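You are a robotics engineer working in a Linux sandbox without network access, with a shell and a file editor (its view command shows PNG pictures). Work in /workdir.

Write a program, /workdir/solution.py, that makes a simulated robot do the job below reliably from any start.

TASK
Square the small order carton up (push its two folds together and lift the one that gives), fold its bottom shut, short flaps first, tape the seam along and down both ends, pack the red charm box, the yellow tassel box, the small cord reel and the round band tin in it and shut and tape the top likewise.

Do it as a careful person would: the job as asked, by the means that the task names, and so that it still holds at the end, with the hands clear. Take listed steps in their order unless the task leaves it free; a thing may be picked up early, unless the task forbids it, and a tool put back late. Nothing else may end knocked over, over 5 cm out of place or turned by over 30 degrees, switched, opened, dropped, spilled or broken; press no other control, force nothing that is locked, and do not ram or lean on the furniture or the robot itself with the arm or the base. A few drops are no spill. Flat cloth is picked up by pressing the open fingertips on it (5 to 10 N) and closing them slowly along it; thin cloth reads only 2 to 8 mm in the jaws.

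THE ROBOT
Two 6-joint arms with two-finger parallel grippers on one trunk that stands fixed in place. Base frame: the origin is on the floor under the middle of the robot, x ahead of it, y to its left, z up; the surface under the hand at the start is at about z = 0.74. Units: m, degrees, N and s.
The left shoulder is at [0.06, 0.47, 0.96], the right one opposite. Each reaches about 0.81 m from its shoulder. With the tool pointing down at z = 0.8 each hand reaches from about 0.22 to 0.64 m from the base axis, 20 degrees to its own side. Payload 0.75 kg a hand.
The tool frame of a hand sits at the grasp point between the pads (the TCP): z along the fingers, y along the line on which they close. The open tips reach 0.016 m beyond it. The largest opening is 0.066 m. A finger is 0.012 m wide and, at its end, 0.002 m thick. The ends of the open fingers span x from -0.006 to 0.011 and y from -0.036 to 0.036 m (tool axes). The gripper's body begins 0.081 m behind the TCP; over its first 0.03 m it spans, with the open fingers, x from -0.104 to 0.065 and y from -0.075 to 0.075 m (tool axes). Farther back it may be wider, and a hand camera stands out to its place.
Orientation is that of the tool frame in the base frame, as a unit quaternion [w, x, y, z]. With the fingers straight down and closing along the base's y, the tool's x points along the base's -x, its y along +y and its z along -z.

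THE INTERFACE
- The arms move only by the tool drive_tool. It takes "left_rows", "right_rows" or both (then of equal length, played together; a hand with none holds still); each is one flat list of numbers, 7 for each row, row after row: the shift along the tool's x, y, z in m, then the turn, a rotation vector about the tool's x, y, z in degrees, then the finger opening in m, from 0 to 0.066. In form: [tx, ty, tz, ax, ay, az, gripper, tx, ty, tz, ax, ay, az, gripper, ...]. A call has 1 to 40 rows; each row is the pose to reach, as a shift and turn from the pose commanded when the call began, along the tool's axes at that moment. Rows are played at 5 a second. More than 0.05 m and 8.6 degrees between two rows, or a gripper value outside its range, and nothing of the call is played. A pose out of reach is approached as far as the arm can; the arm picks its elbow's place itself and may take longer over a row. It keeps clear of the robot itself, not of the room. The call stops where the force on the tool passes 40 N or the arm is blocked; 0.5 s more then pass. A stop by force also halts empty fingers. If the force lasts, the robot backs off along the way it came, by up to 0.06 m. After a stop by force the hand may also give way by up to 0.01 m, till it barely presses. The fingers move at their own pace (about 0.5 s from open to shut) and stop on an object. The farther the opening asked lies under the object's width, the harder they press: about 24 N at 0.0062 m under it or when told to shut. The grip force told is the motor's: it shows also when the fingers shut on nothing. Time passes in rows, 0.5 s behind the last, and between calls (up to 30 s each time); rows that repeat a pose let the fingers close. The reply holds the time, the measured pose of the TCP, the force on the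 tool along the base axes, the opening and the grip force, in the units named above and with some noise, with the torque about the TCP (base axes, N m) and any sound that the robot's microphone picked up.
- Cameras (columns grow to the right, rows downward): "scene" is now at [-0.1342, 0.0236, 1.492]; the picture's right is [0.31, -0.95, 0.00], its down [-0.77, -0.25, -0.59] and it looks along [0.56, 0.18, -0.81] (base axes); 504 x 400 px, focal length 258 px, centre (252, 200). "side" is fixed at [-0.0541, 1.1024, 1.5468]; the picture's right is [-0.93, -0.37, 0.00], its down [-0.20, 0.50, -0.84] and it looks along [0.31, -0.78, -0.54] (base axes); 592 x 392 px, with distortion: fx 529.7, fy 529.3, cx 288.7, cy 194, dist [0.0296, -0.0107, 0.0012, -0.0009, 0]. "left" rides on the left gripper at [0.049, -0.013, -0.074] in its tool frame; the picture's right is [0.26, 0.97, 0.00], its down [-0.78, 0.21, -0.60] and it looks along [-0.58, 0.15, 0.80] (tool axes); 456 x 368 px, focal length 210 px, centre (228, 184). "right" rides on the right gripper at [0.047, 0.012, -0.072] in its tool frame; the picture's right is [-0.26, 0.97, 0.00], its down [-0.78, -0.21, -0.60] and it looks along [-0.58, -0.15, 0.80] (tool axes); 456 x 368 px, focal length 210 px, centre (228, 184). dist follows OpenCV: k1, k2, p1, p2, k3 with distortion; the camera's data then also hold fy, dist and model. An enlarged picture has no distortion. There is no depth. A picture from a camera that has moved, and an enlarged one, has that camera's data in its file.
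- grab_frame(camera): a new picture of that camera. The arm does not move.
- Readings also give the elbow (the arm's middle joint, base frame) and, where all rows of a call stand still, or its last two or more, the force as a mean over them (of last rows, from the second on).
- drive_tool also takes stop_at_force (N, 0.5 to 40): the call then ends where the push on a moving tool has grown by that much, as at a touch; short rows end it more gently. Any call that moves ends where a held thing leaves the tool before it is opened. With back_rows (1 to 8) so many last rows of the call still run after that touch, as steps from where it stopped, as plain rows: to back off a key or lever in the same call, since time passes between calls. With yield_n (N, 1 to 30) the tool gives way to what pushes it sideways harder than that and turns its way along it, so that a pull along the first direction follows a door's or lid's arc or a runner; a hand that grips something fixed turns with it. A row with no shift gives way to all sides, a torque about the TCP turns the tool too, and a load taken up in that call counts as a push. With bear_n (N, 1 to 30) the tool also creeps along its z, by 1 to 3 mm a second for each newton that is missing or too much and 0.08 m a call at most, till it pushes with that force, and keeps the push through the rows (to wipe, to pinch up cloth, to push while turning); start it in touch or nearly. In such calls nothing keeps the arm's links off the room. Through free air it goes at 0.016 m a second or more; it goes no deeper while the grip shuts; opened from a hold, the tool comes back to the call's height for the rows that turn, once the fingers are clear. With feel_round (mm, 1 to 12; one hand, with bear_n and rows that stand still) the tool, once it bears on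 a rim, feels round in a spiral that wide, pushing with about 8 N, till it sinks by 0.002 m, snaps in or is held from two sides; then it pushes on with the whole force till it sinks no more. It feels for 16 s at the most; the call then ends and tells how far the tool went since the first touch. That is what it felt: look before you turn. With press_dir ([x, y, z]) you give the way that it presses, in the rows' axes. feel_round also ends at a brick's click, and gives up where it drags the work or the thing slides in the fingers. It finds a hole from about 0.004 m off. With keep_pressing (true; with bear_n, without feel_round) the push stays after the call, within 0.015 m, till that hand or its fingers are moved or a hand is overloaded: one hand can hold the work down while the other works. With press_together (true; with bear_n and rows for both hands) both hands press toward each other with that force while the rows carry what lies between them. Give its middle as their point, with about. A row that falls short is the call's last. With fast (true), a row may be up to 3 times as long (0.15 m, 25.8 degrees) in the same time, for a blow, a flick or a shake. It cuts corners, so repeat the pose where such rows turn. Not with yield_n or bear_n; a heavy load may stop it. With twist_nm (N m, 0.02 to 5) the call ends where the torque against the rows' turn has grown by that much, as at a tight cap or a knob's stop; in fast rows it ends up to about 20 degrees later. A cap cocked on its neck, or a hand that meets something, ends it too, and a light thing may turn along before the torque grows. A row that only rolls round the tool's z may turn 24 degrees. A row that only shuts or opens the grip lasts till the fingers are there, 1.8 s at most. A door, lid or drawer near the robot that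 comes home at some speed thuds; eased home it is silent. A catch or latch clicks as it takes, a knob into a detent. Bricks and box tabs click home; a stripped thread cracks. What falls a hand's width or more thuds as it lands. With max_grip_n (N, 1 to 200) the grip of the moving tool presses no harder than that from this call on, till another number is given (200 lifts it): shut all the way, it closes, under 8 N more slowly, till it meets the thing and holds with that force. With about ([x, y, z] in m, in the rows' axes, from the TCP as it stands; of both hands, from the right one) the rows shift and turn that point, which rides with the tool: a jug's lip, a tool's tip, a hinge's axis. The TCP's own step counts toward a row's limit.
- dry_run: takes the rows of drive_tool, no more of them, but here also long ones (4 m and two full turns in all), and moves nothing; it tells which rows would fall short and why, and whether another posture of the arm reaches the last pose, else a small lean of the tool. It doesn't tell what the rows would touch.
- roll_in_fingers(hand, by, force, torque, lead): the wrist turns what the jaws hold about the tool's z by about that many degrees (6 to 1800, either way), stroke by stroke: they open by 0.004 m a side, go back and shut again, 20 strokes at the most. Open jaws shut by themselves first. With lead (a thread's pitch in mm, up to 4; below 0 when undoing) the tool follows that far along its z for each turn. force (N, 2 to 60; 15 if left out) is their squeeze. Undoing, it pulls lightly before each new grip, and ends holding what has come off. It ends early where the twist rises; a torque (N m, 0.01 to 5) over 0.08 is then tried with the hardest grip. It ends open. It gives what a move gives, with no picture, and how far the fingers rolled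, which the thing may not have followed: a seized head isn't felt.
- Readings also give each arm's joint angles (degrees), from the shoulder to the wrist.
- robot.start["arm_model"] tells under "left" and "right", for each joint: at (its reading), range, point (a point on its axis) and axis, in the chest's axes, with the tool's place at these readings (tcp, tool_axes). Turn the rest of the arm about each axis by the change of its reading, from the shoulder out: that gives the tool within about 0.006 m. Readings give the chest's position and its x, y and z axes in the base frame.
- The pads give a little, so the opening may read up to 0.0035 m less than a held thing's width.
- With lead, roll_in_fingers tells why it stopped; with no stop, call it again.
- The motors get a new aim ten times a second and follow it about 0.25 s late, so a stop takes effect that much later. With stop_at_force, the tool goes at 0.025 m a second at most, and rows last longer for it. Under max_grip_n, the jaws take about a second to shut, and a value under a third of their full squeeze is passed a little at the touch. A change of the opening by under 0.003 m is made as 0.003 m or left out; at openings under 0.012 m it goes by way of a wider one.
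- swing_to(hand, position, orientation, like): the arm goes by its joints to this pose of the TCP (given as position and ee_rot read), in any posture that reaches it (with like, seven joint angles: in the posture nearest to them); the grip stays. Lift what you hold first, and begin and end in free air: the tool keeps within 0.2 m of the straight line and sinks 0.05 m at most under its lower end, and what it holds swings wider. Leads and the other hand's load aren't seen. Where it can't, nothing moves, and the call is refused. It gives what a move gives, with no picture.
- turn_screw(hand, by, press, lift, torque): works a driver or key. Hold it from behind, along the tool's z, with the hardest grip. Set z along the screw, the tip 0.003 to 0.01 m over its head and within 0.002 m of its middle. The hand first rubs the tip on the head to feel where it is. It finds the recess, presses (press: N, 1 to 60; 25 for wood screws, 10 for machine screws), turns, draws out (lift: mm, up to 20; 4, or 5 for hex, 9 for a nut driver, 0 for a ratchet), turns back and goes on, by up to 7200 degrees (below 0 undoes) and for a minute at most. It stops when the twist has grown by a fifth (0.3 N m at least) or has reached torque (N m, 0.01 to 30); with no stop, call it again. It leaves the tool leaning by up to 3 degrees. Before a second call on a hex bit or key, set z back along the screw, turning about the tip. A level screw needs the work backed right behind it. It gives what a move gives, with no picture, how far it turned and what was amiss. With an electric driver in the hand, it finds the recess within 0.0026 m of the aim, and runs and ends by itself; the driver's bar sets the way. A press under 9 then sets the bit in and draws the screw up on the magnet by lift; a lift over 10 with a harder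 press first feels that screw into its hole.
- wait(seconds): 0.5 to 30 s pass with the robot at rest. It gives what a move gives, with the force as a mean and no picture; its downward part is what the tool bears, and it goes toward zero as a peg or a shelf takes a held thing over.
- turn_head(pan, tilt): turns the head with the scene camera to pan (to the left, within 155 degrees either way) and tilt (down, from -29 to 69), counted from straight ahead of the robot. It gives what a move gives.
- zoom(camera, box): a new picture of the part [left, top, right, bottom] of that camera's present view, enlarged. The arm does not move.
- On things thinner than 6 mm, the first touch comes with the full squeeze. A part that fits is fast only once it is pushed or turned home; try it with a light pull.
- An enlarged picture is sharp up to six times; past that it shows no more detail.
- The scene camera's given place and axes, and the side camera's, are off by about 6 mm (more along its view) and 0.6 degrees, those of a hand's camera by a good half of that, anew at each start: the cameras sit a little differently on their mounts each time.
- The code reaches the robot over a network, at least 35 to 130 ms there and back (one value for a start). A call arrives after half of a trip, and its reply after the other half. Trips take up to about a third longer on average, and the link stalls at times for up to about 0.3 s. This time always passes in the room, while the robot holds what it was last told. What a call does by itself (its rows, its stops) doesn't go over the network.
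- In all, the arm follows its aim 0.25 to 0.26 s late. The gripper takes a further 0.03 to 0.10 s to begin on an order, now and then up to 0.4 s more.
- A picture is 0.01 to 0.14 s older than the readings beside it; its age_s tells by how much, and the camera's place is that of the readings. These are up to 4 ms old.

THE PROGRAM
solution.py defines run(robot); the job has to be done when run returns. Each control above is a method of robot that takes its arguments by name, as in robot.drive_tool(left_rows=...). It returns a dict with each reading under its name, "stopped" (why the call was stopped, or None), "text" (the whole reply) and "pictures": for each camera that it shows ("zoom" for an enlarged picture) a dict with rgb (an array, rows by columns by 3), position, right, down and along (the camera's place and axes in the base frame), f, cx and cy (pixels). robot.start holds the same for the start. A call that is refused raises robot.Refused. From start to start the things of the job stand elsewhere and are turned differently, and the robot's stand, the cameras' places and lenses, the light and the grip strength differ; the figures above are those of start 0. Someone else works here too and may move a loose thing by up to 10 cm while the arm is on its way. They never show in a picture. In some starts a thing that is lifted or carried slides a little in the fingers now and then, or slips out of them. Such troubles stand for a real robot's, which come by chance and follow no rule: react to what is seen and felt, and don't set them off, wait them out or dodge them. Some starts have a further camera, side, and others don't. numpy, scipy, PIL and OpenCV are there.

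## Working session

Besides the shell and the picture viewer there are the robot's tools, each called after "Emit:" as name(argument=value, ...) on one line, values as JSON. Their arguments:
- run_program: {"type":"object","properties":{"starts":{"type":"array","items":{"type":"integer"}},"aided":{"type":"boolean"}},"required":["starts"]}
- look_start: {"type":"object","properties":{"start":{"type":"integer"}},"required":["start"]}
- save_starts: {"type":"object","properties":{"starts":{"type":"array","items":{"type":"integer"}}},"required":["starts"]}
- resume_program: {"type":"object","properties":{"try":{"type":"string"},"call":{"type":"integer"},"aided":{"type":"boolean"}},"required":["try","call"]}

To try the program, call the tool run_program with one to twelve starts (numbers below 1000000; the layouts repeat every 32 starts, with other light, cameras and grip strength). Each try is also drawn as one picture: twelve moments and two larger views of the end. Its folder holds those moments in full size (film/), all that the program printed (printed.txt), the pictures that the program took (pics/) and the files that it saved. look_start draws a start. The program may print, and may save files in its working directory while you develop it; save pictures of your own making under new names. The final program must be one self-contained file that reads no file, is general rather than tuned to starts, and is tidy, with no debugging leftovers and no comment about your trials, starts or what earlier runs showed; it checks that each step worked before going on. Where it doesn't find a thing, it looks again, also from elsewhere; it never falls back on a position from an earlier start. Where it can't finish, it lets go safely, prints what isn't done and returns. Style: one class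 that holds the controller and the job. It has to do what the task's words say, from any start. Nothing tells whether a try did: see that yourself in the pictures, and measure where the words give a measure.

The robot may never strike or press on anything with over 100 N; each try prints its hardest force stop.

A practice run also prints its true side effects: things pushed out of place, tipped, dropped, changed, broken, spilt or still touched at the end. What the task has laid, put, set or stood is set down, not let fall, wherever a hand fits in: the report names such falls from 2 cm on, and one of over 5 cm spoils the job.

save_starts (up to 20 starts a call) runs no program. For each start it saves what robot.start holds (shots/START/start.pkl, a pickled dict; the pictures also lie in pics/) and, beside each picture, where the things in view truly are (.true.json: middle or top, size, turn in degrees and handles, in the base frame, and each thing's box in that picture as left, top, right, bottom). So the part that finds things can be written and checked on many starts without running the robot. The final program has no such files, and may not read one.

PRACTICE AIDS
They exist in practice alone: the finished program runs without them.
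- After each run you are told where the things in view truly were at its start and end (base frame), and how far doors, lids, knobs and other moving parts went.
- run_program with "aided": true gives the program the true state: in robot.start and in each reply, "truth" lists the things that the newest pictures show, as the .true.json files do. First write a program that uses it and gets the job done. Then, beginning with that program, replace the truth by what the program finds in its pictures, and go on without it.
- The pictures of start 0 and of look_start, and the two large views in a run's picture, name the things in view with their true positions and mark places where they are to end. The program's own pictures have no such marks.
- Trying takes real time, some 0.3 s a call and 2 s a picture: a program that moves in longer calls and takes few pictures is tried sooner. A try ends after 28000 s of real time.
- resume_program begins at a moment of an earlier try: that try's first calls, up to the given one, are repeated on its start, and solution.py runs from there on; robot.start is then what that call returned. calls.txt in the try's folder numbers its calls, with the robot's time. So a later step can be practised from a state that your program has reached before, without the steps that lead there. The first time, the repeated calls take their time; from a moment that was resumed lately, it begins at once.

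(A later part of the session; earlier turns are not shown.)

```bash
cd /workdir; sed -n 446,862p src/job.py
```

```text
    def on_flap(self, side, along, angle, R, force=0.0, radius=0.071, out=0.003):
        """Shut fingertips on the outer face of the far (side 1) or near (-1) long flap, folded in by this angle.

        While the flap stands upright they also drag it down, which keeps the carton from tipping."""
        outward = side * heading(self.yaw - 90)
        edge, face = Z * cos(angle) - outward * sin(angle), outward * cos(angle) + Z * sin(angle)
        drag = np.interp(angle, [0, 15, 30, 55], [0, 0.45, 0.45, 0]) if force > 0 and radius > 0 else 0
        return tip_at(self.at(along, side * WALL, 0.002) + edge * radius + face * out, R, 0.0, -force * (face + drag * Z))

    def flap_is_down(self, pusher):
        """Whether the hand that pushes a long flap has come as near to the one that braces the carton as it should."""
        off = self.off_goal(pusher)
        return abs((off - self.off_goal(OTHER[pusher])) @ heading(self.yaw - 90)) < 0.035 and abs(off[2]) < 0.015

    def fold_near_flap(self):
        """The left fingers, astride the far flap, brace the carton and keep the left short flap down."""
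        def hold(up, out, force=0.0):
            across = WALL + out - 0.025 - sin(self.flaps[1]) * (up + 0.02)
            return tip_at(self.at(0.075, across, up), aim(self.yaw + 180, 55, 180), 0.05, -force * heading(self.yaw - 90) - 0.5 * force * Z)

        def push(angle, force=0.0, out=0.003):
            return self.on_flap(-1, 0.07, angle, aim(self.yaw - 85, np.interp(angle, [0, 90], [tilt, 38]), 90), force, out=out)

        if self.failures:
            self.fold_short_flaps()
        start, tilt = (0, 70) if self.stance == 'bottom' else (-50, 55)
        self.approach(lambda: (moved(hold(0.07, 0.02), 0.08 * heading(self.yaw)), push(start, out=0.035)))
        self.go(step=0.012, left=[hold(0.07, 0.02), hold(0, 0.015), hold(-0.006, 0.002)])
        self.note('held')
        self.both([(hold(-0.006, 0.002, bending(a) * cos(a)), push(a, bending(a))) for a in range(start, 90, 10)]
                  + [(hold(-0.006, 0.002), push(90, 9))], step=0.012, hold=2)
        self.note('near down')
        down = self.flap_is_down('right')
        if down:
            self.call('wait', seconds=12)
            self.flaps = SPRUNG, self.flaps[1], 92
        self.go(step=0.015, right=[push(a, out=0.008) for a in (75, 60, 45)] + [push(30, out=0.04)] if down else push(start, out=0.035))
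        self.go(step=0.015, left=[hold(0, 0.015), hold(0.06, 0.02), moved(hold(0.08, 0.02), 0.08 * heading(self.yaw))])
        if not down:
            raise Trouble('the near flap did not fold')
        self.find_carton()

    def near_flap_stands(self):
        """Whether the carton, seen from aslant, looks more as it would with its near flap upright."""
        self.park('right')
        view = self.look(self.centre, 0.33)
        folded, upright = (self.fit_carton(view, (near, *self.flaps[1:]))[1] for near in (SPRUNG, -5))
        self.note('taped', 'near', 100 * folded, 100 * upright)
        return upright < folded - 0.005

    def fold_far_flap(self):
        def push(angle, force=0.0, out=0.003):
            return self.on_flap(1, 0.03, angle, aim(self.yaw + 102, np.interp(angle, [0, 90], [72, 38]), 90), force, out=out)

        def brace(force=0.0, out=0.003):
            return self.on_flap(-1, 0.03, 0, aim(self.yaw - 90, 24, 90), force, -0.012, out)

        if self.flaps[0] < SPRUNG:
            self.fold_near_flap()
        self.slide(*self.taping)
        if self.near_flap_stands():
            self.flaps = 0, *self.flaps[1:]
            raise Trouble('the near flap still stands')
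        self.approach(lambda: (push(self.flaps[1], out=0.03), brace(out=0.03)))
        self.both([(push(a, bending(a)), brace(bending(a) * cos(a))) for a in range(0, 90, 10)] + [(push(90, 9), brace())], step=0.012, hold=2)
        self.note('far down')
        if not self.flap_is_down('left'):
            self.both([(push(self.flaps[1], out=0.03), brace(out=0.03))], step=0.015)
            raise Trouble('the far flap did not fold')
        self.call('wait', seconds=12)
        self.flaps = SPRUNG, SPRUNG, 92
        self.both([(push(a, out=0.008), brace(out=0.01)) for a in (75, 60, 45)] + [(push(30, out=0.05), brace(out=0.04))], step=0.015)
        self.find_carton()

    def hold_flaps_shut(self):
        """The open left fingers come down on both sprung long flaps and press them flat."""
        def tent(angle, force=0.0, up=0.0):
            gap = min(OPEN, 2 * (WALL - 0.064 * sin(angle)))
            return tip_at(self.at(0.05, 0, 0.004 + 0.064 * cos(angle) + up), aim(self.yaw + 180, 32, 180), gap, -force * Z)

        self.travel('left', tent(50, up=0.07))
        self.go(left=tent(50, up=0.035))
        self.settle('left')
        self.go(step=0.008, hold=1, left=[tent(*pose) for pose in ((50, 0), (60, 3), (75, 6), (90, 10), (90, 14))])
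        self.note('tent')
        if abs(self.off_goal('left')[2]) > 0.012:
            raise Trouble('the long flaps do not lie flat')
        self.pressing = True

    def flare_long_flaps(self):
        """Bends the top flaps outward: the far one clear of the short flaps, and the near one wide, to make room for a hand."""
        def brace(up, out, force=0.0):
            return tip_at(self.at(0.02, WALL - 0.004 - out + OPEN / 2, up), aim(self.yaw + 180, 17, 180), OPEN, force * heading(self.yaw - 90))

        def pull(angle, force=0.0, radius=0.066, out=0.008):
            return self.on_flap(-1, 0.01, -angle, aim(self.yaw, 10, 180), -force, radius, -out)

        self.slide(*FOLDING, 2.6)
        self.approach(lambda: (brace(0.12, 0.022), pull(0, radius=0.125, out=0.03)))
        self.both([(brace(0.062, 0.022), pull(0, 0, 0.02, 0.03)), (brace(0.062, 0), pull(0, 0, 0.02, 0.014))], step=0.015)
        self.both([(brace(0.062, out, 6), pull(0, 6, 0.02, 0.006)) for out in (0, -0.022)], step=0.008, hold=2)
        self.note('far flared')
        self.call('wait', seconds=6)
        self.both([(brace(0.062, 0.005), pull(0, 0, 0.02, 0.02)), (brace(0.025, 0.005), pull(0, out=0.025)), (brace(0.025, 0), pull(0, out=0.014))], step=0.015)
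        self.both([(brace(0.025, 0, 6), pull(a, 6, 0.066 + a * 5e-5, 0.006)) for a in range(10, 90, 10)], step=0.012, hold=2)
        self.note('flared')
        self.call('wait', seconds=12)
        self.go(step=0.015, right=[pull(a, out=0.012) for a in (65, 50, 35)] + [pull(15, radius=0.13)])
        self.go(left=[brace(0.025, 0.02), brace(0.13, 0.02)])
        self.flaps = -44, -4, 0
        self.find_carton()

    # ---------------------------------------------------------------- taking things and putting them down

    def grasp(self, name, middle=None, like=None):
        """The waypoint at which a thing is taken: across a box or the gun's handle, or leaning toward a round thing."""
        middle, yaw = self.things[name][0] if middle is None else middle, self.things[name][1]
        hand, p, outward = HAND[name], vec(*middle[:2], TABLE + GRASP_HEIGHT), azimuth(middle - shoulder(HAND[name]))
        if name == GUN:
            tip = vec(*middle[:2], TABLE + 0.012) + turn(Z, yaw) @ HANDLE
            options = [tip_at(tip, turn(Z, yaw + twist) @ turn(X, 0.6 * twist) @ aim(0, pitch), 0.044)
                       for pitch in (24, 19) for twist in (0, 3, -3, 6, -6, 9, -9)]
        elif hand == 'right':
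            options = [Way(p, aim(outward + twist, lean, 180), OPEN) for lean in (32, 16) for twist in (0, 15, -15, 30, -30, 45, -45, 60, -60)]
        else:
            options = [Way(p, turn(heading(outward - 90), lean) @ frame(-Z, heading(yaw + side)), OPEN) for lean in (0, 6, 12, 18) for side in (90, -90)]
            options.sort(key=lambda way: way.R[2, 0] > 0.03)
        gun, gun_yaw = self.things[GUN]
        boxes = [box for box in self.obstacles()[2:] if box[0] is not self.things[name][0] and box[0] is not gun] + [block((-0.4, -0.7, 0), (0.21, 0.7, 0.85))]
        boxes += [(gun + turn(Z, gun_yaw) @ middle, turn(Z, gun_yaw + turned), half) for middle, turned, half in GUN_PARTS if name != GUN]

        def worth(way):
            qs = np.array([posture(hand, way.p + z * Z, way.R) for z in (0, 0.17 if name == GUN else 0.08)])
            centres, radii = arm_shape(hand, qs, hand_shape(way.gap))
            return min(2, *map(slack, qs)) + 400 * min(0.008, *((box_distance(centres, box) - radii).min() for box in boxes))

        return max(options, key=worth if like is None else lambda way: np.trace(way.R.T @ like.R))

    def hover(self, name, height):
        """Brings a hand to just above a thing, led by its own camera; returns the waypoint for taking it."""
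        hand = HAND[name]
        for _ in range(5):
            self.find(name)
            middle, way = self.things[name][0], self.grasp(name)
            self.travel(hand, moved(way, (height + 0.04) * Z))
            for _ in range(2):
                seen, before, way = self.sight(name, hand), way, self.grasp(name, like=way)
                if not seen or norm(way.p - before.p) > 0.025 or norm(rotvec(way.R.T @ before.R)) > 15:
                    break
                self.go(**{hand: moved(way, height * Z)})
                self.settle(hand, tolerance=0.0015)
            else:
                self.miss[hand] = (middle - self.things[name][0]) @ way.R
                return way
        raise Trouble(f'the {name} is not where it was seen')

    def pick(self, name, lift):
        hand, way = HAND[name], self.hover(name, 0.06 if name == GUN else 0.045)
        if self.lower([{hand: moved(way, -back * way.R[:, 2])} for back in np.linspace(0.045, 0, 6)]):
            raise Trouble(f'a finger landed on something beside the {name}')
        self.settle(hand, tolerance=0.004)
        self.note('at', name)
        self.grip(hand, 0.0, max_grip_n=14 if name == GUN else 12)
        self.call('wait', seconds=1)
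        self.note('gripped', name)
        self.held[hand] = Held(name, Way(way.p, way.R), self.things.pop(name))
        self.check_hold(hand)
        self.go(step=0.02, hold=3, **{hand: Way(way.p + lift * Z, way.R)})
        if name == GUN:  # held lightly till now, it has sagged against the hand
            self.grip(hand, 0.0, max_grip_n=200)
        if self.width(hand) > GIRTH[name] + 0.006:
            raise Trouble(f'the {name} sits askew in the hand')

    def put_down(self, hand, way, place, lift):
        """Lowers the held thing onto the table, lets go of it and lifts the hand."""
        name = self.held[hand].name
        self.go(step=0.012, hold=2, **{hand: moved(way, (0.002 if name == GUN else -0.002) * Z)})
        self.things[name], self.held[hand] = place, None
        self.grip(hand, 0.05 if name == GUN else OPEN)
        self.go(step=0.02, **{hand: moved(way, lift * Z)})

    def put_back(self, hand):
        name, way, place = self.held[hand]
        self.travel(hand, moved(way, (0.17 if name == GUN else 0.08) * Z))
        self.put_down(hand, way, place, 0.1)

    def free_room(self, name, middle):
        """How far a thing at this place would keep from the room that the work needs, and from the other things."""
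        length, width, _ = SIZE[name]
        points = middle + np.outer(np.linspace(-1, 1, 3) * (length - width) / 2, heading(self.things[name][1]))
        radius = width / 2 * (1 if length == width else 1.3)
        needed = [(vec(*place[:2], TABLE), turn(Z, yaw), vec(END + 0.03, WALL + 0.03, 1))
                  for place, yaw in (FOLDING, TURNING, self.taping, (self.taping[0], 100), (self.taping[0], 125))]
        needed += [(self.at(side * FOLD, 0), turn(Z, self.yaw), vec(*room, 1)) for side, room in ((1, (0.047, 0.045)), (-1, (0.04, 0.03)))]
        for R, spot in [(turn(Z, yaw + share * by), spot) for yaw, by, spot in self.strokes() for share in (0, 0.5, 1)]:
            needed += [(self.centre, R, vec(FOLD, 0.135, 1))] + [(self.centre + R @ (spot + 0.02 * unit(spot)) * side, R, vec(0.03, 0.03, 1)) for side in (1, -1)]
        others = [(m, turn(Z, yaw), SIZE[other] / 2) for other, (m, yaw) in self.things.items() if other != name]
        gun, gun_yaw = self.things[GUN]
        others += [(self.centre, turn(Z, self.yaw), vec(FOLD - 0.015, 0.125, 1)), (gun + turn(Z, gun_yaw) @ HANDLE, turn(Z, gun_yaw), vec(0.1, 0.07, 1)),
                   (self.leaflet[0], self.leaflet[1], self.leaflet[2] + 0.02)]
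        return [min(box_distance(points, box).min() for box in boxes) - radius for boxes in (needed, others)]

    def make_room(self):
        """Chooses where to tape, moves aside what lies at the folds or where the carton is to stand, and turns the carton to the hands."""
        def room(place, yaw):
            gun, gun_yaw = self.things[GUN]
            roll = box_distance(gun + turn(Z, gun_yaw) @ ROLL, (place + TABLE * Z, turn(Z, yaw), vec(END, WALL, 1))) - 0.055
            return min(0.015, roll, box_distance(place + 0.9 * Z - 0.27 * heading(yaw), self.leaflet))

        self.taping = max(TAPING, key=lambda choice: room(*choice))
        for name in PACKING:
            if self.failures:
                self.find(name)
            middle, yaw = self.things[name]
            if self.free_room(name, middle)[0] >= 0:
                continue
            hand = HAND[name]
            places = [vec(x, y, middle[2]) for x in np.arange(self.edge + 0.05, 0.6, 0.01) for y in np.arange(0.1, 0.52, 0.01) * SIDE[hand]
                      if 0.27 < norm(vec(x, y) - shoulder(hand)[:2]) < 0.57]
            place = max(places, key=lambda p: min(0, *(self.free_room(name, p) - vec(0.012, 0.03))) - 0.02 * norm(p - middle))
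            there = self.grasp(name, place)
            self.note('aside', name, middle, place)
            self.pick(name, 0.06)
            taken = self.held[hand].way.R
            there = Way(there.p, turn(Z, azimuth(there.R[:, 2]) - azimuth(taken[:, 2])) @ taken if hand == 'right' else taken)
            self.travel(hand, moved(there, 0.06 * Z))
            self.put_down(hand, there, (place, yaw), 0.08)
            self.park(hand)
            self.find(name)
        if self.strokes():
            self.turn_flat()
            self.make_room()

    def pack(self, name):
        """The boxes go side by side at the left end, and the round things on top of them."""
        hand, (along, across, base, lean) = HAND[name], PACKING[name]
        if self.failures and not self.search(name) and self.lies_inside(name):
            self.things.pop(name, None)
            return
        self.park(OTHER[hand])
        self.pick(name, 0.08)
        self.find_carton()
        taken = self.held[hand].way.R
        for more in (0, 4, 8, 12, 16):  # a stretched arm has to slant the hand
            R = turn(heading(self.yaw), -lean) @ aim(self.yaw + 180 * (hand == 'left'), more - np.degrees(np.arctan2(taken[2, 0], -taken[2, 2])), 180)
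            way = Way(self.at(along, across, -0.0955 + base + GRASP_HEIGHT + SIZE[name][1] / 2 * sin(abs(lean))) - R @ self.miss[hand] * (0.6, 0.6, 0), R)
            above = moved(way, 0.19 * Z - 0.015 * heading(self.yaw - 90))
            if min(slack(posture(hand, w.p, R)) for w in (way, above)) > -1:
                break
        self.travel(hand, above)
        self.go(step=0.02, **{hand: moved(way, 0.04 * Z)})
        self.settle(hand)
        self.lower([{hand: moved(way, up * Z)} for up in np.linspace(0.026, -0.002, 5)])
        self.note('placed', name)
        self.held[hand] = None
        self.grip(hand, min(OPEN, SIZE[name][1] + 0.012))
        self.go(step=0.015, **{hand: [moved(way, 0.04 * Z), above]})
        self.park(hand)
        if not self.lies_inside(name):
            raise Trouble(f'the {name} is not to be seen in the carton')

    def lies_inside(self, name):
        """Whether a thing's colour shows through the carton's open top."""
        opening = [self.at(along, across) for along in np.arange(-0.108, 0.11, 0.004) for across in np.arange(-0.08, 0.06, 0.004)]
        shown = sample(self.look(self.centre, 0.2), TINT[name][0], np.array(opening)).sum()
        self.note('taped', [shown])
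        return shown > 20

    # ---------------------------------------------------------------- taping

    def roller_at(self, along, up, lean, force=(0, 0)):
        """The gun with its roller in the plane of the seam, leaning toward u and pushing with a force along u and up."""
        u = heading(self.yaw)
        nose, side = -Z * cos(lean) - u * sin(lean), np.cross(Z, u)
        cant = np.degrees((self.gun_tcp - GUN_TCP)[2] / GUN_TCP[0])  # a roller that bears on its edge twists the gun in the grip
        G = np.column_stack([nose, np.cross(side, nose), side]) @ turn(Y, np.interp(lean, [9, 54], [cant, 0]))
        share = np.interp(along, [-END, END], [0, 0.65]) + np.interp(lean, [9, 54], [0, 0.35])
        roller = self.at(along, (0.002, 0.002, 0.011, -0.008, 0.002)[self.failures], up) - share * self.drift
        return Way(roller + G @ self.gun_tcp, G @ GUN_TOOL, 0.0, force[0] * u + force[1] * Z, roller)

    def roll(self, *poses, **options):
        self.go(step=0.01, hold=1, right=[self.roller_at(*pose) for pose in poses], **options)
        self.note('roll', poses[-1][:2])

    def roll_on_wall(self, side, lean, start, end):
        """Feels for the near (side 1) or far (-1) end wall, and rolls up or down it as hard as the grip allows.

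        Where the roller tips over the wall's edge it stops, and the height of that is kept."""
        def beyond():
            p, R = self.pose('right')
            return (p - R @ GUN_TOOL.T @ self.gun_tcp - self.goal['right'].at) @ heading(self.yaw)

        self.roll((side * 0.15, start, lean))
        self.settle('right')
        wall, push, inward = side * (END + 0.012), 8.0, []
        self.roll(*[(side * (END + 0.004), start, lean)] * 2, (wall, start, lean, (-side * push, 0)))
        wall += beyond()
        for up in np.linspace(start, end, round(abs(end - start) / 0.011) + 1):
            push = np.clip(push - 1500 * (self.width('right') - GIRTH[GUN] - 0.0008), 6 + 0.3 * self.failures, 8.5 + 0.6 * self.failures)
            self.roll((wall, up, lean, (-side * push, 0)))
            inward.append(-side * beyond())
            if end > start and inward[-1] - min(inward[-3:]) > 0.0065:
                self.brink[side] = max(up, -0.03)
                break
        return up

    def lay_tape(self):
        """Lays the tape up the far end, along the seam and down the near end, then draws the gun away to part it."""
        def feasible(side, lean):
            """Whether the arm gets there, and is not too stretched to bear the gun."""
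            q = posture('right', *self.roller_at(side * (END + 0.02), -0.02, lean)[:2])
            reach = norm((links('right', q)[1] - shoulder('right'))[:2])
            return slack(q) >= 4 and reach < 0.545 and self.clearance('right', q, [self.leaflet])[0] > -0.015

        def stray():
            """How far the roller is from where it was taken to be."""
            self.settle('right')
            seen, G = self.find_roller(), self.pose('right')[1] @ GUN_TOOL.T
            return None if seen is None else (seen - G @ (GUN_TCP - self.gun_tcp), G)

        self.gun_tcp = GUN_TCP
        self.travel('right', self.roller_at(-0.15, 0.04, 5))
        if not (seen := stray()):
            raise Trouble('the tape gun does not lie in the hand as it should')
        self.gun_tcp = GUN_TCP - seen[0] @ seen[1]
        lean = next(filter(partial(feasible, -1), range(-35, -12, 3)), -12)  # the farther the gun leans out, the harder the grip lets it press
        self.note('lean', lean)
        self.roll((-0.152, 0, lean / 2))
        for _ in range(2):
            start = self.brink[-1] - 0.074
            up = self.roll_on_wall(-1, lean, start, 0.07)
            if self.brink[-1] - start > 0.06:
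                break
            self.roll((-0.152, up, lean))
        landing = np.interp(self.brink[-1], [-0.02, 0.03], [-0.117, -0.105])  # a gun that rides high also rides near
        self.roll((-0.126, up + 0.008, 0.8 * lean), (-0.12, 0.04, 3), (landing, 0.036, 3))
        self.settle('right')
        self.roll((landing, 0.008, 0))
        self.roll(*[(landing, 0.008, 0)] * 7, (-0.025, 0.008, 0), bearing=-7.5 * Z)
        edge = tip_at(self.at(0, 0.075, 0.003), aim(-88, 38, 180), 0.0, -12 * Z)
        self.go(left=moved(self.goal['left'], 0.05 * Z + 0.02 * heading(self.yaw)))
        self.travel('left', moved(edge, 0.035 * Z))
        self.go(step=0.01, hold=1, left=edge)
        self.roll(*[(along, 0.008, lean) for along, lean in [(-0.03, 0)] * 7 + [(0.03, 7), (0.132, 9)]], bearing=-7.5 * Z)
        lean = next(filter(partial(feasible, 1), range(66 if self.stance == 'bottom' else 62, 54, -2)), 54)  # it also keeps the blade off the wall
        self.note('lean', lean)
        self.roll((0.138, 0.022, 25), (0.148, 0.012, lean), (0.155, -0.015, lean))
        if seen := stray():
            self.drift = seen[0]
        middle = tip_at(self.at(-0.01, 0.008, 0.003), aim(-88, 38, 180), 0.0, -18 * Z)
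        self.go(step=0.012, hold=1, left=[moved(edge, 0.025 * Z), moved(middle, 0.025 * Z), middle])
        self.roll((0.15, self.roll_on_wall(1, lean, self.brink[1] - 0.055, 0.07), lean))
        self.roll_on_wall(1, lean, self.brink[1] - 0.028, self.brink[1] - 0.08)
        self.roll((0.15, self.brink[1] - 0.055, lean - 2), (0.155, 0.025, 48))
        self.go(left=[moved(middle, 0.03 * Z), moved(edge, 0.06 * Z)])
        self.roll((0.13, 0.1, 24))

    def tape_shows(self, view, points):
        """Whether the card is redder, or gleams, in part of a line across each of these points."""
        steps = np.outer(np.linspace(-0.055, 0.055, 34), heading(self.yaw - 90))
        contrasts = []
        for line in np.array(points)[:, None] + steps:
            card = line[~sample(view, 'grey', line) | sample(view, 'white', line)]
            warmth, light = sample(view, 'warmth', card), sample(view, 'light', card)
            contrasts.append(len(card) > 20 and max(np.ptp(np.percentile(warmth + gleam * light, (25, 80))) for gleam in (0, 0.5)))
        self.note('taped', np.array(contrasts, float) * 200)
        return min(contrasts) > 0.05

    def check_tape(self):
        """The head looks at the seam and the near end, and the right hand at the far end."""
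        seam = [self.at(along, 0) for along in np.linspace(-0.108, 0.108, 10)]
        if not self.tape_shows(self.look(self.centre, 0.2), seam + [self.at(END, 0, -depth) for depth in (0.012, 0.025, 0.038)]):
            raise Trouble('the tape does not cover the seam and the near end')
        self.travel('right', Way(self.at(-END - 0.05, 0, 0.03), aim(self.yaw, 0, 180), OPEN))
        view = self.picture('right')
        self.park('right')
        if not self.tape_shows(view, [self.at(-END, 0, -depth) for depth in (0.02, 0.032)]):
            raise Trouble('the tape does not run down the far end')

    def seal(self):
        self.slide(*self.taping)
        self.hold_flaps_shut()
        self.pick(GUN, 0.17)
        if not self.gun_rest or not self.failures and norm(self.held['right'].place[0] - self.gun_rest.place[0]) > 0.04:
            self.gun_rest = self.held['right']
        self.held['right'] = self.gun_rest
        self.flaps = 90, 90, 92
        self.find_carton()
        self.lay_tape()
        self.pressing = False
        self.park('left')
        self.put_back('right')
        self.park('right')
        self.find_carton()
        self.check_tape()

    # ---------------------------------------------------------------- the job

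    def plan(self):
        def shutting(side):
            return [(f'fold the short {side} flaps', self.fold_short_flaps), (f'fold the near {side} flap', self.fold_near_flap),
                    (f'fold the far {side} flap', self.fold_far_flap), (f'tape the {side}', self.seal)]

        return [('find the things', self.survey), ('make room', self.make_room), ('square the carton', self.square),
                ('stand the carton up', self.stand_up), *shutting('bottom'), ('turn the carton over', self.turn_over),
                ('open the top wide', self.flare_long_flaps), *[(f'pack the {name}', partial(self.pack, name)) for name in PACKING], *shutting('top')]

    def run(self):
        steps = self.plan()
        try:
            while steps:
                self.attempt(*steps[0])
                steps.pop(0)
        except Trouble as trouble:
            print(f'Stopped because {trouble}. Not done: {"; ".join(what for what, _ in steps)}.')
            with suppress(Trouble):
                self.retreat()
```

```bash
cd /workdir; cat src/see.py; cat src/eye.py | sed -n 1,121p; cat dev/aided.py | sed -n 1,153p | head -170
```

```text
    # ---------------------------------------------------------------- looking

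    def picture(self, camera, box=None):
        """A new picture with its colours sorted, and with what the robot itself hides."""
        reply = self.call('zoom', camera=camera, box=box) if box else self.call('grab_frame', camera=camera)
        raw = reply['pictures']['zoom' if box else camera]
        view = {key: np.asarray(raw[key]) for key in ('rgb', 'position', 'right', 'down', 'along', 'f', 'cx', 'cy')}
        view = {**remounted(view, self.mount[camera]), **colours(view['rgb'])}
        hidden = silhouette(view, [PLATFORM] if camera == 'scene' else self.fingers(camera))
        for hand in set(HANDS) - {camera}:
            centres, radii = arm_shape(hand, self.joints(hand), hand_shape(self.gap[hand]))
            hidden |= discs(view, centres[0], radii + 0.012)
        return {**view, 'clear': hidden == 0}

    def fingers(self, hand):
        (p, R), half = self.pose(hand), self.width(hand) / 2
        wedge = np.vstack([cuboid((-0.007, half - 0.001, TIP), (0.007, half + 0.003, TIP)), cuboid((-0.028, half - 0.001, -0.05), (0.028, half + 0.035, -0.05))])
        return [p + wedge * (1, side, 1) @ R.T for side in (-1, 1)]

    def face(self, pan=0, tilt=50):
        self.call('turn_head', pan=pan, tilt=tilt)
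        self.scene = self.picture('scene')

    def look(self, point, reach):
        """An enlarged picture of the scene that reaches so far to both sides of a point."""
        size = vec(*self.scene['clear'].shape[::-1])
        half = size * min(0.5, reach * self.scene['f'] / ((point - self.scene['position']) @ self.scene['along']) / size[0])
        middle = np.clip(project(self.scene, point), half, size - half)
        return self.picture('scene', [round(float(c)) for c in (*(middle - half), *(middle + half))])

    def foreground(self, view):
        """The pixels of a view that don't lie before the brown and orange things in the background."""
        first, mask = self.backdrop
        scale = view['f'] / first['f']
        shift = vec((scale, 0, view['cx'] - scale * first['cx']), (0, scale, view['cy'] - scale * first['cy']))
        return cv2.warpAffine(mask, shift, view['clear'].shape[::-1]) == 0

    def survey(self):
        self.park(*HANDS)
        self.face()
        view = self.look(vec(0.46, -0.03, TABLE), 0.65)
        patches = blobs(view['kraft'], 11)
        if not patches:
            raise Trouble('the carton is not to be seen')
        self.centre, self.yaw = footprint(view, patches[0], TABLE)[:2]
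        self.calibrate_head()
        view = self.look(vec(0.46, -0.03, TABLE), 0.65)
        own = cv2.dilate(silhouette(view, placed(carton('lying', FLAT), *self.centre[:2], self.yaw)), np.ones((5, 5)))
        self.backdrop = view, cv2.dilate(np.uint8(~view['grey'] & ~view['blue'] & (own == 0)), np.ones((3, 3)))
        white = unproject(view, np.vstack([patch for patch in blobs(view['white']) if len(patch) > 2500] or [(0, 0)]), TABLE)
        white = white[np.abs(white[:, 1] - self.centre[1]) < 0.3]
        if len(white):
            foot = white[white[:, 0] < white[:, 0].min() + 0.12]
            self.leaflet = easel(foot[:, 0].min(), foot[:, 1].min() - 0.02, foot[:, 1].max() + 0.02)
        for patch in blobs(view['blue']):
            floor = unproject(view, patch, TABLE)
            if floor[:, 0].min() < 0.24:
                self.edge = floor[np.abs(floor[:, 1]) < 0.4, 0].max(initial=self.edge)
        for name in SIZE:
            self.find(name)
        self.wall = self.things[GUN][0][1] - 0.24
        for hand in HANDS:
            self.calibrate_hand(hand)

    def calibrate_head(self):
        """Finds the flat carton, and the error of the scene camera's mount from how the carton seems to shift as the head turns."""
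        corners, sightings = cuboid((-0.2, -0.13, 0.75), (0.2, 0.13, 0.75))[::2], []
        for pan, tilt in ((35, 55), (-35, 55), (0, 69), (0, 32), (0, 50)):
            self.face(pan, tilt)
            view = self.look(self.centre, 0.3)
            slots = [np.mean([np.min(sample(view, 'light', self.at(along, across, 0.012) + np.outer(np.linspace(-0.02, 0.02, 40), heading(self.yaw))))
                              for across in (-0.11, -0.09, -0.07, 0.07, 0.09, 0.11)]) for along in (0.035, -0.035)]
            self.yaw = wrap(self.yaw - 90 + 180 * (slots[1] < slots[0] and not sightings)) + 90
            (*pose, scale), doubt = match(view, view['kraft'] - 1.0 * (view['clear'] & ~view['kraft']),
                                          lambda x, y, yaw, scale: placed(carton('lying', FLAT) * (scale, scale, 1), x, y, yaw),
                                          (*self.centre[:2], self.yaw, 1), (0.01, 0.01, 3, 0.02))
            if doubt < 0.1:
                self.centre, self.yaw = vec(*pose[:2], TABLE), pose[2]
                sightings.append((view, project(view, placed([corners * (scale, scale, 1)], *pose)[0])))
        if len(sightings) < 3:
            raise Trouble('the flat carton is not to be made out')
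        usual = vec(0.005, 0.005, 0.008, 0.6, 0.6, 0.6)

        def misfit(x):
            off = [unproject(remounted(view, x[3:] * usual), pixels, 0.75) - placed([corners], *x[:3])[0] for view, pixels in sightings]
            return np.append(np.ravel(off) / 0.001, x[3:])

        x = least_squares(misfit, [*self.centre[:2], self.yaw, *np.zeros(6)]).x
        self.centre, self.yaw, self.mount['scene'] = vec(*x[:2], TABLE), x[2], self.mount['scene'] + x[3:] * usual

    def calibrate_hand(self, hand):
        """Corrects the place of a hand's camera by where it sees the fingertips, with the carton behind them."""
        spot = self.at(0.08 * SIDE[hand] * np.sign(sin(self.yaw)), 0)
        outward = azimuth(spot - shoulder(hand))
        self.travel(hand, tip_at(spot + 0.08 * Z - 0.07 * heading(outward), aim(outward, 15, 180), OPEN))
        view, (p, R), offsets = self.picture(hand), self.pose(hand), []
        pixels = np.vstack(blobs(~view['kraft'] & (view['light'] < np.median(view['light'][view['kraft']]) - 0.5)) or [(0, 0)])
        for side in (-1, 1):
            corner = p + R @ (0.006, side * self.width(hand) / 2, TIP)
            expected, beyond = project(view, np.array([corner, corner + R @ (0.001, -0.001 * side, 0.001)]))
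            near = pixels[np.linalg.norm(pixels - expected, axis=1) < 35]
            if len(near):
                offsets.append((expected - near[np.argmax(near @ (beyond - expected))]) * ((corner - view['position']) @ view['along']) / view['f'])
        self.note('tips', np.array(offsets) * 1000)
        if len(offsets) == 2 and norm(offsets[0] - offsets[1]) < 0.008:
            self.mount[hand][:2] += np.mean(offsets, 0)
        self.park(hand)

    def fit_carton(self, view, flaps, guesses=None, slope=0.0, loose=False):
        """Fits the carton to a view from each guess (yaw, skew), a flat one at a slope; returns the best fit and the doubt in it."""
        near, far, short = flaps
        evidence = (view['kraft'] & self.foreground(view)) - 1.0 * ((view['grey'] | view['blue']) & view['clear'])
        flex = 0.3 if self.stance not in RIM else 12.0 if loose else 3.0
        fits = [match(view, evidence, lambda x, y, yaw, *angles: placed(carton(self.stance, *angles, ends, slope * (skew < 8)), x, y, yaw),
                      (*self.centre[:2], yaw, skew, near, far), (0.02, 0.02, 5, 0.3 if skew < 8 or self.stance == 'top' else 2 if short > 80 else 7, flex, flex), 40)
                for yaw, skew in guesses or [(self.yaw, 90 if short else self.skew)] for ends in {short, SPRUNG if loose else short}]
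        return min(fits, key=lambda fit: fit[1])

    def sight_carton(self, *guesses, **options):
        """Takes the carton's place from a new picture; returns whether it looks as expected."""
        (x, y, yaw, *angles), doubt = self.fit_carton(self.look(self.centre, 0.33), self.flaps, *guesses, **options)
        self.note('fit', doubt, angles)
        fitting = doubt < (0.15 if self.stance == 'top' and self.flaps[0] <= 0 else 0.1)  # what is packed does not look like card
        if fitting:
            self.centre, self.yaw, self.skew = vec(x, y, self.centre[2]), yaw, angles[0]
        return fitting

    def find_carton(self):
        """Finds the carton, if need be with the hands out of the way."""
        if not self.sight_carton():
            self.park(*self.free_hands())
            skews = (90,) if self.stance in RIM else (FLAT, 22, 85)
            if not self.sight_carton([(self.yaw + turned, skew) for turned in (0, -30, 30) for skew in skews], loose=self.stance in RIM):
                raise Trouble('the carton does not stand as it should')

    def locate_hands(self):
        """Corrects the readings of the fingertips by where each hand's own camera sees the carton.

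        A hand that is turned against its readings misses its place the more, the farther it points from straight down."""
        def shift(x):
            return x[:3] + np.cross(np.radians(x[3:]), WRIST * (self.pose(hand)[1][:, 2] + Z))

        for hand in HANDS:
            view, tip = self.picture(hand), self.tip(hand)
            faces = np.array(placed(carton(self.stance, self.skew, *self.flaps), *self.centre[:2], self.yaw)) - tip
            evidence = view['kraft'] - 1.0 * (view['clear'] & (view['grey'] | view['blue']))
            x, doubt = match(view, evidence, lambda *x: (faces - shift(x)) @ Rotation.from_rotvec(x[3:], degrees=True).as_matrix() + tip,
                             np.zeros(6), (0.005, 0.005, 0.005, 3, 3, 3), 400)
            self.note('tips', hand[0], np.array([heading(self.yaw), heading(self.yaw - 90), Z]) @ shift(x) * 1000, x[3:], doubt)
            if doubt < 0.08 and norm(shift(x)) < 0.045:
                self.correct(hand, shift(x))

    def fit_thing(self, name, view, guesses):
        """Fits a thing to a view from each guess (x, y, yaw); takes the best fit if it is good."""
        own = binary_fill_holes(np.any([view[tint] for tint in TINT[name]], 0))
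        evidence = own - 1.0 * (view['clear'] & ~own & ~view['kraft'])
        fits = [match(view, evidence, lambda x, y, yaw, up: placed([solid + up * Z for solid in SHAPE[name]], x, y, yaw),
                      (*guess, 0), (0.02, 0.02, 15, 0.002), 8) for guess in guesses]
        (x, y, yaw, _), doubt = min(fits, key=lambda fit: fit[1], default=(np.zeros(4), 1))
        self.note('fit', name, doubt)
        good = doubt < 0.2 + 0.04 * self.failures  # a thing that has fallen may lie aslant
        if good:
            self.things[name] = vec(x, y, TABLE + SIZE[name][2] / 2), wrap(yaw)
        return good

    def sight(self, name, hand=None):
        """Looks at a thing where it was last seen, with a hand's camera or from close up with the head's."""
        middle, yaw = self.things[name]
        return self.fit_thing(name, self.picture(hand) if hand else self.look(middle, 0.08 + SIZE[name][0] / 2), [(*middle[:2], yaw)])

    def search(self, name):
        """Looks for a thing all over the table."""
        view, guesses = self.look(vec(0.46, -0.03, TABLE), 0.65), []
        for patch in blobs(binary_fill_holes(view[TINT[name][0]])):
            middle, yaw, length, _ = footprint(view, patch, TABLE + SIZE[name][2] * 0.8)
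            inside = self.stance == 'top' and box_distance(unproject(view, patch.mean(0), RIM['top']), (self.centre, turn(Z, self.yaw), vec(END, WALL, 1))) < 0
            taken = name == GUN and any(norm((middle - self.things[other][0])[:2]) < 0.04 for other in self.things if other != GUN)
            if 0.03 < length < 0.2 and middle[0] > (0.255 if name == TIN else 0.2) and norm((middle - shoulder(HAND[name]))[:2]) < 0.8 and not (inside or taken):
                guesses += [(*(middle - turn(Z, yaw) @ ROLL)[:2], yaw) for yaw in range(0, 360, 45)] if name == GUN else [(*middle[:2], yaw)]
        return self.fit_thing(name, view, guesses) and self.sight(name)

    def find(self, name):
        """Finds a thing on the table, if need be with the hands out of the way and the head turned elsewhere."""
        if name in self.things and self.sight(name) or self.search(name):
            return
        self.park(*self.free_hands())
        found = False
        for pan in (0, -30, 30):
            if not found:
                self.face(pan)
                found = self.search(name)
        self.face()
        if not found:
            raise Trouble(f'the {name} is not to be found')

    def find_roller(self):
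        """How far the roller of the held gun truly is from where the arm's readings put it; None if it is not to be made out."""
        p, R = self.pose('right')
        G = R @ GUN_TOOL.T
        roller = p - G @ GUN_TCP
        view = self.look(roller - 0.07 * G[:, 0], 0.17)
        box = cv2.dilate(silhouette(view, placed(carton(self.stance, 90, *self.flaps), *self.centre[:2], self.yaw)), np.ones((15, 15))) > 0
        own = binary_fill_holes(~view['grey'] & ~view['blue'] & ~(view['kraft'] & box))
        evidence = (own & (self.foreground(view) | box | view['red'])) - 1.0 * (view['clear'] & ~own & ~view['white'])

        def shape(*x):
            turned = G @ Rotation.from_rotvec(x[3:], degrees=True).as_matrix()
            return [(solid - ROLLER - GUN_LEVEL * Z) @ turned.T + roller + G @ x[:3] for solid in SHAPE[GUN]]

        x, doubt = match(view, evidence, shape, np.zeros(6), (0.005, 0.009, 0.009, 2.5, 2.5, 2.5), 40)
        ray = unit(roller - view['position']) @ G
        shift = x[:3] - ray * (ray @ x[:3])  # one picture tells too little of the distance
        self.note('roller', shift * 1000, x[3:], doubt)
        return G @ shift if doubt < 0.25 and norm(shift) < 0.05 else None



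# Tints as logarithms of red over green and green over blue.
TINTS = {'grey': (0, 0), 'kraft': (0.2, 0.32), 'orange': (0.45, 0.68), 'yellow': (0.2, 1.1), 'red': (1.0, 0.1), 'blue': (-0.22, -0.42)}


def colours(rgb):
    """Sorts the pixels of a picture by their tint, and the untinted ones by their brightness too."""
    light = np.log(cv2.GaussianBlur(rgb.astype(np.float32), (0, 0), 0.8) + 4)
    tint = -np.diff(light, axis=-1)
    tint -= np.median(tint[np.abs(tint).max(-1) < 0.15], 0)
    nearest = np.linalg.norm(tint[:, :, None] - np.float32(list(TINTS.values())), axis=-1).argmin(-1)
    masks = {name: nearest == k for k, name in enumerate(TINTS)}
    masks['yellow'] |= (rgb[..., 1] > 225) & (tint[..., 0] < 0.1) & (tint[..., 1] > 0.25)  # paled by glare
    light = light[..., 1] - np.percentile(light[..., 1][masks['grey']], 40)
    return {**masks, 'white': masks['grey'] & (light > 0.7), 'light': light, 'warmth': tint[..., 0]}


def project(view, points):
    d = points - view['position']
    depth = np.maximum(d @ view['along'], 0.01)
    return np.stack([view['cx'] + view['f'] * (d @ view['right']) / depth, view['cy'] + view['f'] * (d @ view['down']) / depth], -1)


def unproject(view, pixels, height):
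    """The points at a given height that pixels show."""
< truncated lines 243-288 >
...ead))
        return stiffness * x @ x - cv2.mean(evidence, mask)[0] * cv2.countNonZero(mask)

    x = np.zeros(len(guess))
    for size in (1, -0.4, 0.15):
        simplex = x + size * np.eye(len(x) + 1, len(x))
        x = minimize(cost, x, method='Nelder-Mead', options={'initial_simplex': simplex, 'xatol': 0.01, 'fatol': 5}).x
    mask = silhouette(view, shape(*guess + x * spread))
    near = cv2.dilate(mask, np.ones((15, 15))) > 0
    wrong = ((evidence * (2.0 * mask - 1) < 0) & near).sum()
    return guess + x * spread, (wrong + 1) / (((evidence > 0) & near).sum() + wrong + 1)


def blobs(mask, thinnest=3):
    """The pixels of each connected patch of a mask, the largest first."""
    count, labels = cv2.connectedComponents(cv2.morphologyEx(mask.astype(np.uint8), cv2.MORPH_OPEN, np.ones((thinnest, thinnest))))
    return sorted((np.argwhere(labels == k)[:, ::-1] + 0.5 for k in range(1, count)), key=len, reverse=True)


def footprint(view, pixels, height):
    """Middle, yaw, length and width of the rectangle round a patch that lies at a given height."""
    middle, (length, width), yaw = cv2.minAreaRect(unproject(view, pixels, height)[:, :2].astype(np.float32))
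    return vec(*middle, height), yaw + 90 * (width > length), max(length, width), min(length, width)


def carton(stance, skew, near=0.0, far=0.0, short=0.0, slope=0.0):
    """The walls and flaps of the carton about its middle, x along it; the angles are those of the upper flaps."""
    side = 0.173 * vec(-cos(skew), sin(skew), 0)
    corners = [END * X - side / 2, -END * X - side / 2, -END * X + side / 2, END * X + side / 2]
    faces = []
    for a, b, angle, length in zip(corners, corners[1:] + corners[:1], (far, short, near, short), (0.086, 0.078) * 2):
        along, rim = unit(b - a), 0.051 * Z
        faces.append([a - rim, b - rim, b + rim, a + rim])
        flaps = [(rim, Z * cos(angle) + np.cross(along, Z) * sin(angle))] + [(-rim, -Z)] * (stance != 'top')
        faces += [[p + level + s * length * way for p in (a + 0.005 * along, b - 0.005 * along) for s in (0, 1)] for level, way in flaps]
    if stance == 'top':
        faces.append([corner - rim for corner in corners])
    if stance in RIM:
        return np.array(faces) + (RIM[stance] - 0.051) * Z
    faces = np.array(faces)[..., [0, 2, 1]] + (TABLE + 0.002 + side[1] / 2) * Z
    return faces + slope * (FOLD - faces[..., :1]) * Z


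def discs(view, centres, radii):
    """The mask that balls cover in a view."""
    mask = np.zeros(view['rgb'].shape[:2], np.uint8)
    for pixel, radius, depth in zip(project(view, centres), radii, (centres - view['position']) @ view['along']):
        if depth > radius:
            cv2.circle(mask, [int(c) for c in pixel], int(view['f'] * radius / depth), 1, -1)
    return mask
import time, pickle, json, os, traceback
LAY = pickle.load(open('/workdir/dev/layouts.pkl', 'rb')); BACK = pickle.load(open('/workdir/dev/back.pkl', 'rb'))
def _f(v, k=1000): return ','.join('%.0f' % (x * k) for x in np.ravel(v))

def small(v):
    if isinstance(v, tuple): return small(v[0]), v[1]
    return {k: x for k, x in v.items() if k in ('position', 'right', 'down', 'along', 'f', 'cx', 'cy', 'clear')}

MAXTR = 2; CAM = False
class Dev(Job):
    def __init__(self, robot):
        self.calls = 0; self.T = {}; self.seen = {}; self.out = open('log.txt', 'w', buffering=1); self.sounds = []
        super().__init__(robot); self.take(robot.start)
    def say(self, *a): print(*a, file=self.out)
    def take(self, r):
        self.seen = {t['name'].replace('small order carton ', ''): t for t in r.get('truth') or []}; self.T.update(self.seen)
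    def call(self, name, **kw):
        r = super().call(name, **kw); self.calls += 1
        if r.get('pictures'): self.take(r)
        for l in r['text'].split('\n'):
            if 'heard' in l: self.sounds.append(l.split('heard:')[-1].strip()[:30])
            elif name == 'drive_tool' and not r.get('stopped') and not l.startswith(('t:', 'left_', 'right_', 'chest', 'head', 'left joints', 'right joints', 'stops so far')): self.say('   TEXT', self.calls, l[:130])
        if r.get('stopped'):
            self.say('   STOP', self.calls, str(r['stopped'])[8:100].replace('the force on the tool passed its limit', 'limit').split('(the r')[0].split(';')[0], *[h[0] + _f(self.pose(h)[0] - self.goal[h].p) + ' F' + _f(self.force(h), 1) for h in HANDS if h in str(r['stopped'])[:40]])
            for h in HANDS:
                if h in str(r['stopped'])[:40] and 'blocked' in str(r['stopped']): self.say('     q', _f(r[h + '_joint angles'], 1), 'goal', _f(posture(h, *self.goal[h][:2]), 1), 'grip', r[h + '_gripper_force'])
            if 'limit' in str(r['stopped']):
                self.hard = getattr(self, 'hard', 0) + 1
        return r
    def peek(self, P=None, half=.3):
        p = self.scene; d = (self.centre if P is None else vec(*P)) - p['position']; z = d @ p['along']
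        u, v = p['cx'] + p['f'] * (d @ p['right']) / z, p['cy'] + p['f'] * (d @ p['down']) / z
        h = min(half * p['f'] / z, 252); k = 400 / 504; u = np.clip(u, h, 504 - h); v = np.clip(v, h * k, 400 - h * k)
        return self.call('zoom', camera='scene', box=[int(round(x)) for x in (u - h, v - h * k, u + h, v + h * k)])['pictures']['zoom']
    def true_carton(self):
        T = self.T
        if self.stance == 'lying' and self.skew < 8:
            a, b = vec(*T['left wall']['centre']), vec(*T['back wall']['centre'])
            return vec(*((.17 * a + .24 * b) / .41)[:2], TABLE), azimuth(a - b)
        if 'small order carton' not in self.seen: self.say('   no front wall'); return self.centre, self.yaw
        f = T['small order carton']; yaw = self.yaw + wrap(f['yaw'] - self.yaw, 180)
        if self.stance == 'lying': return vec(*f['centre'][:2], TABLE), yaw
        return vec(*f['centre'][:2], RIM[self.stance]) + heading(yaw - 90) * .085 * (1 if self.stance == 'bottom' else -1), yaw
    def state(self):
        s = ''
        if 'left wall' in self.seen: s += 'wall%.0f' % self.seen['left wall']['now']
        if self.stance in RIM:
            for n, t in self.seen.items():
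                if n.endswith(self.stance + ' flap'):
                    d = vec(*t['pivot']) - self.centre; a, b = d @ heading(self.yaw), d @ heading(self.yaw - 90)
                    s += ' ' + ({'left': 'L', 'right': 'R'}.get(n.split()[0]) or ('F' if b > 0 else 'N')) + '%.0f' % t['now']
        if 'left wall' in self.seen and 'right wall' in self.seen and self.skew > 8:
            dz = self.seen['left wall']['centre'][2] - self.seen['right wall']['centre'][2]
            if abs(dz) > .004: s += ' pitch%.0f' % (dz * 1000)
        f = self.seen.get('small order carton')
        if f and self.skew > 8:
            c, yaw = self.true_carton(); d = c - self.centre
            s += ' d(%s) yaw%.0f z%.0f t%s' % (_f([d @ heading(self.yaw), d @ heading(self.yaw - 90)]), yaw, f['centre'][2] * 1000, f.get('tilt'))
        return s
    def note(self, tag, *a):
        if tag == 'trouble': self.say('!TROUBLE', a[0][:90]); self.tr = getattr(self, 'tr', 0) + 1
        if tag == 'trouble' and self.tr > MAXTR: self.note('end'); raise RuntimeError('dev stop')
        if tag == 'trouble': return
        if tag == "lean": return self.say("   lean", *a)
        if tag == 'fit': self.last = a; return
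        if tag in ('tips', 'roller', 'taped'): return self.say('  ', tag, *[x if isinstance(x, str) else str(np.round(x, 2 if np.ndim(x) == 0 else 0).tolist()).replace(' ', '').replace('.0,', ',').replace('.0]', ']') for x in a])
        self.peek(self.things[a[0]][0] if a and isinstance(a[0], str) and a[0] in self.things else None)
        s = f'[{self.calls}|{self.now["t"]:.0f}] {tag} ' + ' '.join(x.split()[-2] if isinstance(x, str) else str(np.round(x, 3).tolist()).replace(' ', '') for x in a) + ':'
        for h in HANDS:
            if norm(self.goal[h].p - vec(0.33, 0.4 * SIDE[h], 1.12)) > .01: s += f' {h[0].upper()} e({_f(self.pose(h)[0] - self.goal[h].p)}) F({_f(self.force(h), 1)}) g{self.width(h) * 1000:.0f}'
        if a and isinstance(a[0], str) and a[0] in self.seen:
            t = self.seen[a[0]]; h = 'left' if 'box' in a[0] else 'right'; s += f' item-tcp({_f((vec(*t["centre"]) - self.pose(h)[0]) @ self.pose(h)[1])}) t{t.get("tilt")}'
        elif a and isinstance(a[0], str) and a[0] == GUN: s += ' gunyaw%.0f/%s tool%.0f' % (self.things[GUN][1], self.T.get('red tape gun', {}).get('yaw'), wrap(azimuth(self.goal['right'].R[:, 1]) + 90, 180))
        elif tag == 'roll':
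            p, R = self.pose('right'); G = R @ GUN_TOOL.T; r = p - G @ self.gun_tcp - self.centre; A = np.array([heading(self.yaw), heading(self.yaw - 90), Z])
            s = f'[{self.calls}] roll {_f(a[0])} read({_f(A @ r)}) F({_f(A @ self.force("right"), 1)}) g{self.width("right") * 1000:.1f} ' + self.true_roller()
            if getattr(self, 'cam', CAM) and a[0][0] > .1: self.call('grab_frame', camera='right')
        else: s += ' | ' + self.state()
        if tag in ('clamped', '.') and self.stance != 'top' and self.gap['right'] < .01:
            u = unit(self.tip('left') - self.tip('right')); y = self.pose('left')[1][:, 1]; A = np.array([u, y, np.cross(y, u)])
            for h in HANDS:
                if h + ' wall' in self.seen: s += ' %s<%s>' % (h[0], _f(A @ (self.tip(h) - self.seen[h + ' wall']['centre'])))
        self.say(s, *dict.fromkeys(self.sounds)); self.sounds = []
    def route(self, hand, start, end, *a):
        chain = super().route(hand, start, end, *a)
        if chain and len(chain) > 2 and self.held[hand]: self.say('   route', *[_f(q, 1) for q in chain])
        return chain
    fine = False
    def both(self, ways, **kw):
        if not self.fine or len(ways) < 2: return super().both(ways, **kw)
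        for w in ways: super().both([w], **kw); self.note('.')
    def sight_carton(self, *a, **k):
        old = self.centre, self.yaw; ok = super().sight_carton(*a, **k); new = self.centre, self.yaw
        s = ''
        if self.seen:
            try:
                c, yaw = self.true_carton(); d = new[0] - c
                if self.stance == 'lying' and self.skew > 8: d -= heading(yaw) * -.0865 * cos(self.seen['left wall']['now'])
                s = 'E(%s,%.0f)' % (_f([d @ heading(yaw), d @ heading(yaw - 90)]), wrap(new[1] - yaw))
                self.centre, self.yaw = old; s += ' ' + self.state(); self.centre, self.yaw = new
            except KeyError: pass
        self.say(f'[{self.calls}]   carton', ('' if ok else 'BAD') + '%.0f%%' % (100 * self.last[0]), s, '|', np.round(self.last[1]).astype(int).tolist()); return ok
    def fit_thing(self, name, view, guesses):
        ok = super().fit_thing(name, view, guesses); t = self.seen.get('red ' + name if name == GUN else name)
        self.say(f'[{self.calls}]   thing', name.split()[-2][:3], ('' if ok else 'BAD') + '%.0f%%' % (100 * self.last[1]), 'E(%s,%.0f)' % (_f((self.things[name][0] - t['centre'])[:2]), wrap(self.things[name][1] - t['yaw'], 180) * (SIZE[name][0] > .06)) if t and ok else ''); return ok
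    def calibrate_head(self):
        super().calibrate_head()
        try: c, yaw = self.true_carton(); self.say('   head', _f(self.centre - c), '%.1f' % wrap(self.yaw - yaw))
        except KeyError: pass
    def survey(self):
        super().survey(); self.say('   edge %.2f wall %.2f' % (self.edge, self.wall))
    def find_roller(self):
        self.keep = None; r = super().find_roller(); p, R = self.pose('right'); G = R @ GUN_TOOL.T; A = np.array([heading(self.yaw), heading(self.yaw - 90), Z])
        self.say('   seen(%s)' % _f(A @ (p - G @ GUN_TCP + (0 if r is None else r) - self.centre)), self.true_roller())
        pickle.dump(dict(view=self.keep, now={k: v for k, v in self.now.items() if k != 'pictures'}, T=dict(self.T), seen=self.seen, **{k: getattr(self, k) for k in ('centre', 'yaw', 'stance', 'flaps', 'gap', 'mount')}), open(f'roller{self.calls}.pkl', 'wb'))
        return r
    def look(self, *a):
        v = super().look(*a); self.keep = {k: v[k] for k in ('rgb', 'position', 'right', 'down', 'along', 'f', 'cx', 'cy', 'clear')}; return v
    def roller_truth(self):
        t = self.seen.get('red tape gun'); p, R = self.pose('right'); G = R @ GUN_TOOL.T
        if t: self.say('   gun centre off', _f((vec(*t['centre']) - (p - G @ (GUN_TCP + ROLLER))) @ G))
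    def true_roller(self):
        t = self.seen.get('red tape gun')
        if not t or 'handles' not in t: return ''
        p, R = self.pose('right'); G = R @ GUN_TOOL.T; c = vec(*t['centre']); hd = vec(*t['handles'][0]) - c
        def off(x):
            Q = Rotation.from_rotvec(x, degrees=True).as_matrix() @ G
            return [*(Q @ (-.0925, -.0175, 0) - hd) * 1000, np.degrees(np.arccos(Q[2, 2])) - t['tilt'], wrap(azimuth(Q[:, 0]) - t['yaw']) * norm(Q[:2, 0]), *(x * .02)]
        x = least_squares(off, np.zeros(3)).x; Q = Rotation.from_rotvec(x, degrees=True).as_matrix() @ G
        f = self.T['small order carton']; yaw = self.yaw + wrap(f['yaw'] - self.yaw, 180); cc = vec(*f['centre'][:2], RIM[self.stance]) + heading(yaw - 90) * .085 * (1 if self.stance == 'bottom' else -1)
        A = np.array([heading(yaw), heading(yaw - 90), Z]); B = A @ Q
        return 'TRUE(%s) lean%.0f w(%s) rot(%s)' % (_f(A @ (c + Q @ ROLLER - cc)), np.degrees(np.arctan2(-B[0, 0], -B[2, 0])), _f(np.degrees(B[::2, 2]), 1), _f(x @ G, 1))
    def inside(self):
        self.peek(half=.2); s = ''
        for n in (YELLOW, RED, TIN, REEL):
            if n not in self.things and n in self.seen:
                t = self.seen[n]; d = vec(*t['centre']) - self.centre
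                s += ' %s(%s) y%.0f t%s' % (n.split()[-2], _f([d @ heading(self.yaw), d @ heading(self.yaw - 90), d[2]]), wrap(t['yaw'] - self.yaw, 180), t.get('tilt'))
        self.say('   inside', s, self.state())
    def run(self):
        first, last = 0, LAST
        if self.robot.start['t'] > 0:
            first = RESUME[1]; self.__dict__.update(pickle.load(open(f'/workdir/runs/{RESUME[0]}/st{first}.pkl', 'rb'))); self.goal = {h: Way(*w) for h, w in self.goal.items()}; g = self.gun_rest; self.gun_rest = g and Held(g[0], Way(*g[1]), g[2]); self.hard = self.tr = 0; self.sounds = []
        for i, (what, step) in list(enumerate(self.plan()))[first:last]:
            d = {k: v for k, v in self.__dict__.items() if k not in ('robot', 'now', 'out', 'keep')}; d['goal'] = {h: tuple(w) for h, w in self.goal.items()}; g = self.gun_rest; d['gun_rest'] = g and (g[0], tuple(g[1]), g[2])
            d.update({k: small(d[k]) for k in ('scene', 'backdrop') if k in d}); pickle.dump(d, open(f'st{i}.pkl', 'wb')); self.say(f'## {i} {what} @{self.calls}'); self.tr = 0
            try: self.attempt(what, step)
            except Exception as e:
                self.say('FAILED', repr(e), [f'{f.name}:{f.lineno}' for f in traceback.extract_tb(e.__traceback__)][1:]); return
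            if what.startswith('pack'): self.inside()

def run(robot):
    Dev(robot).run()
```

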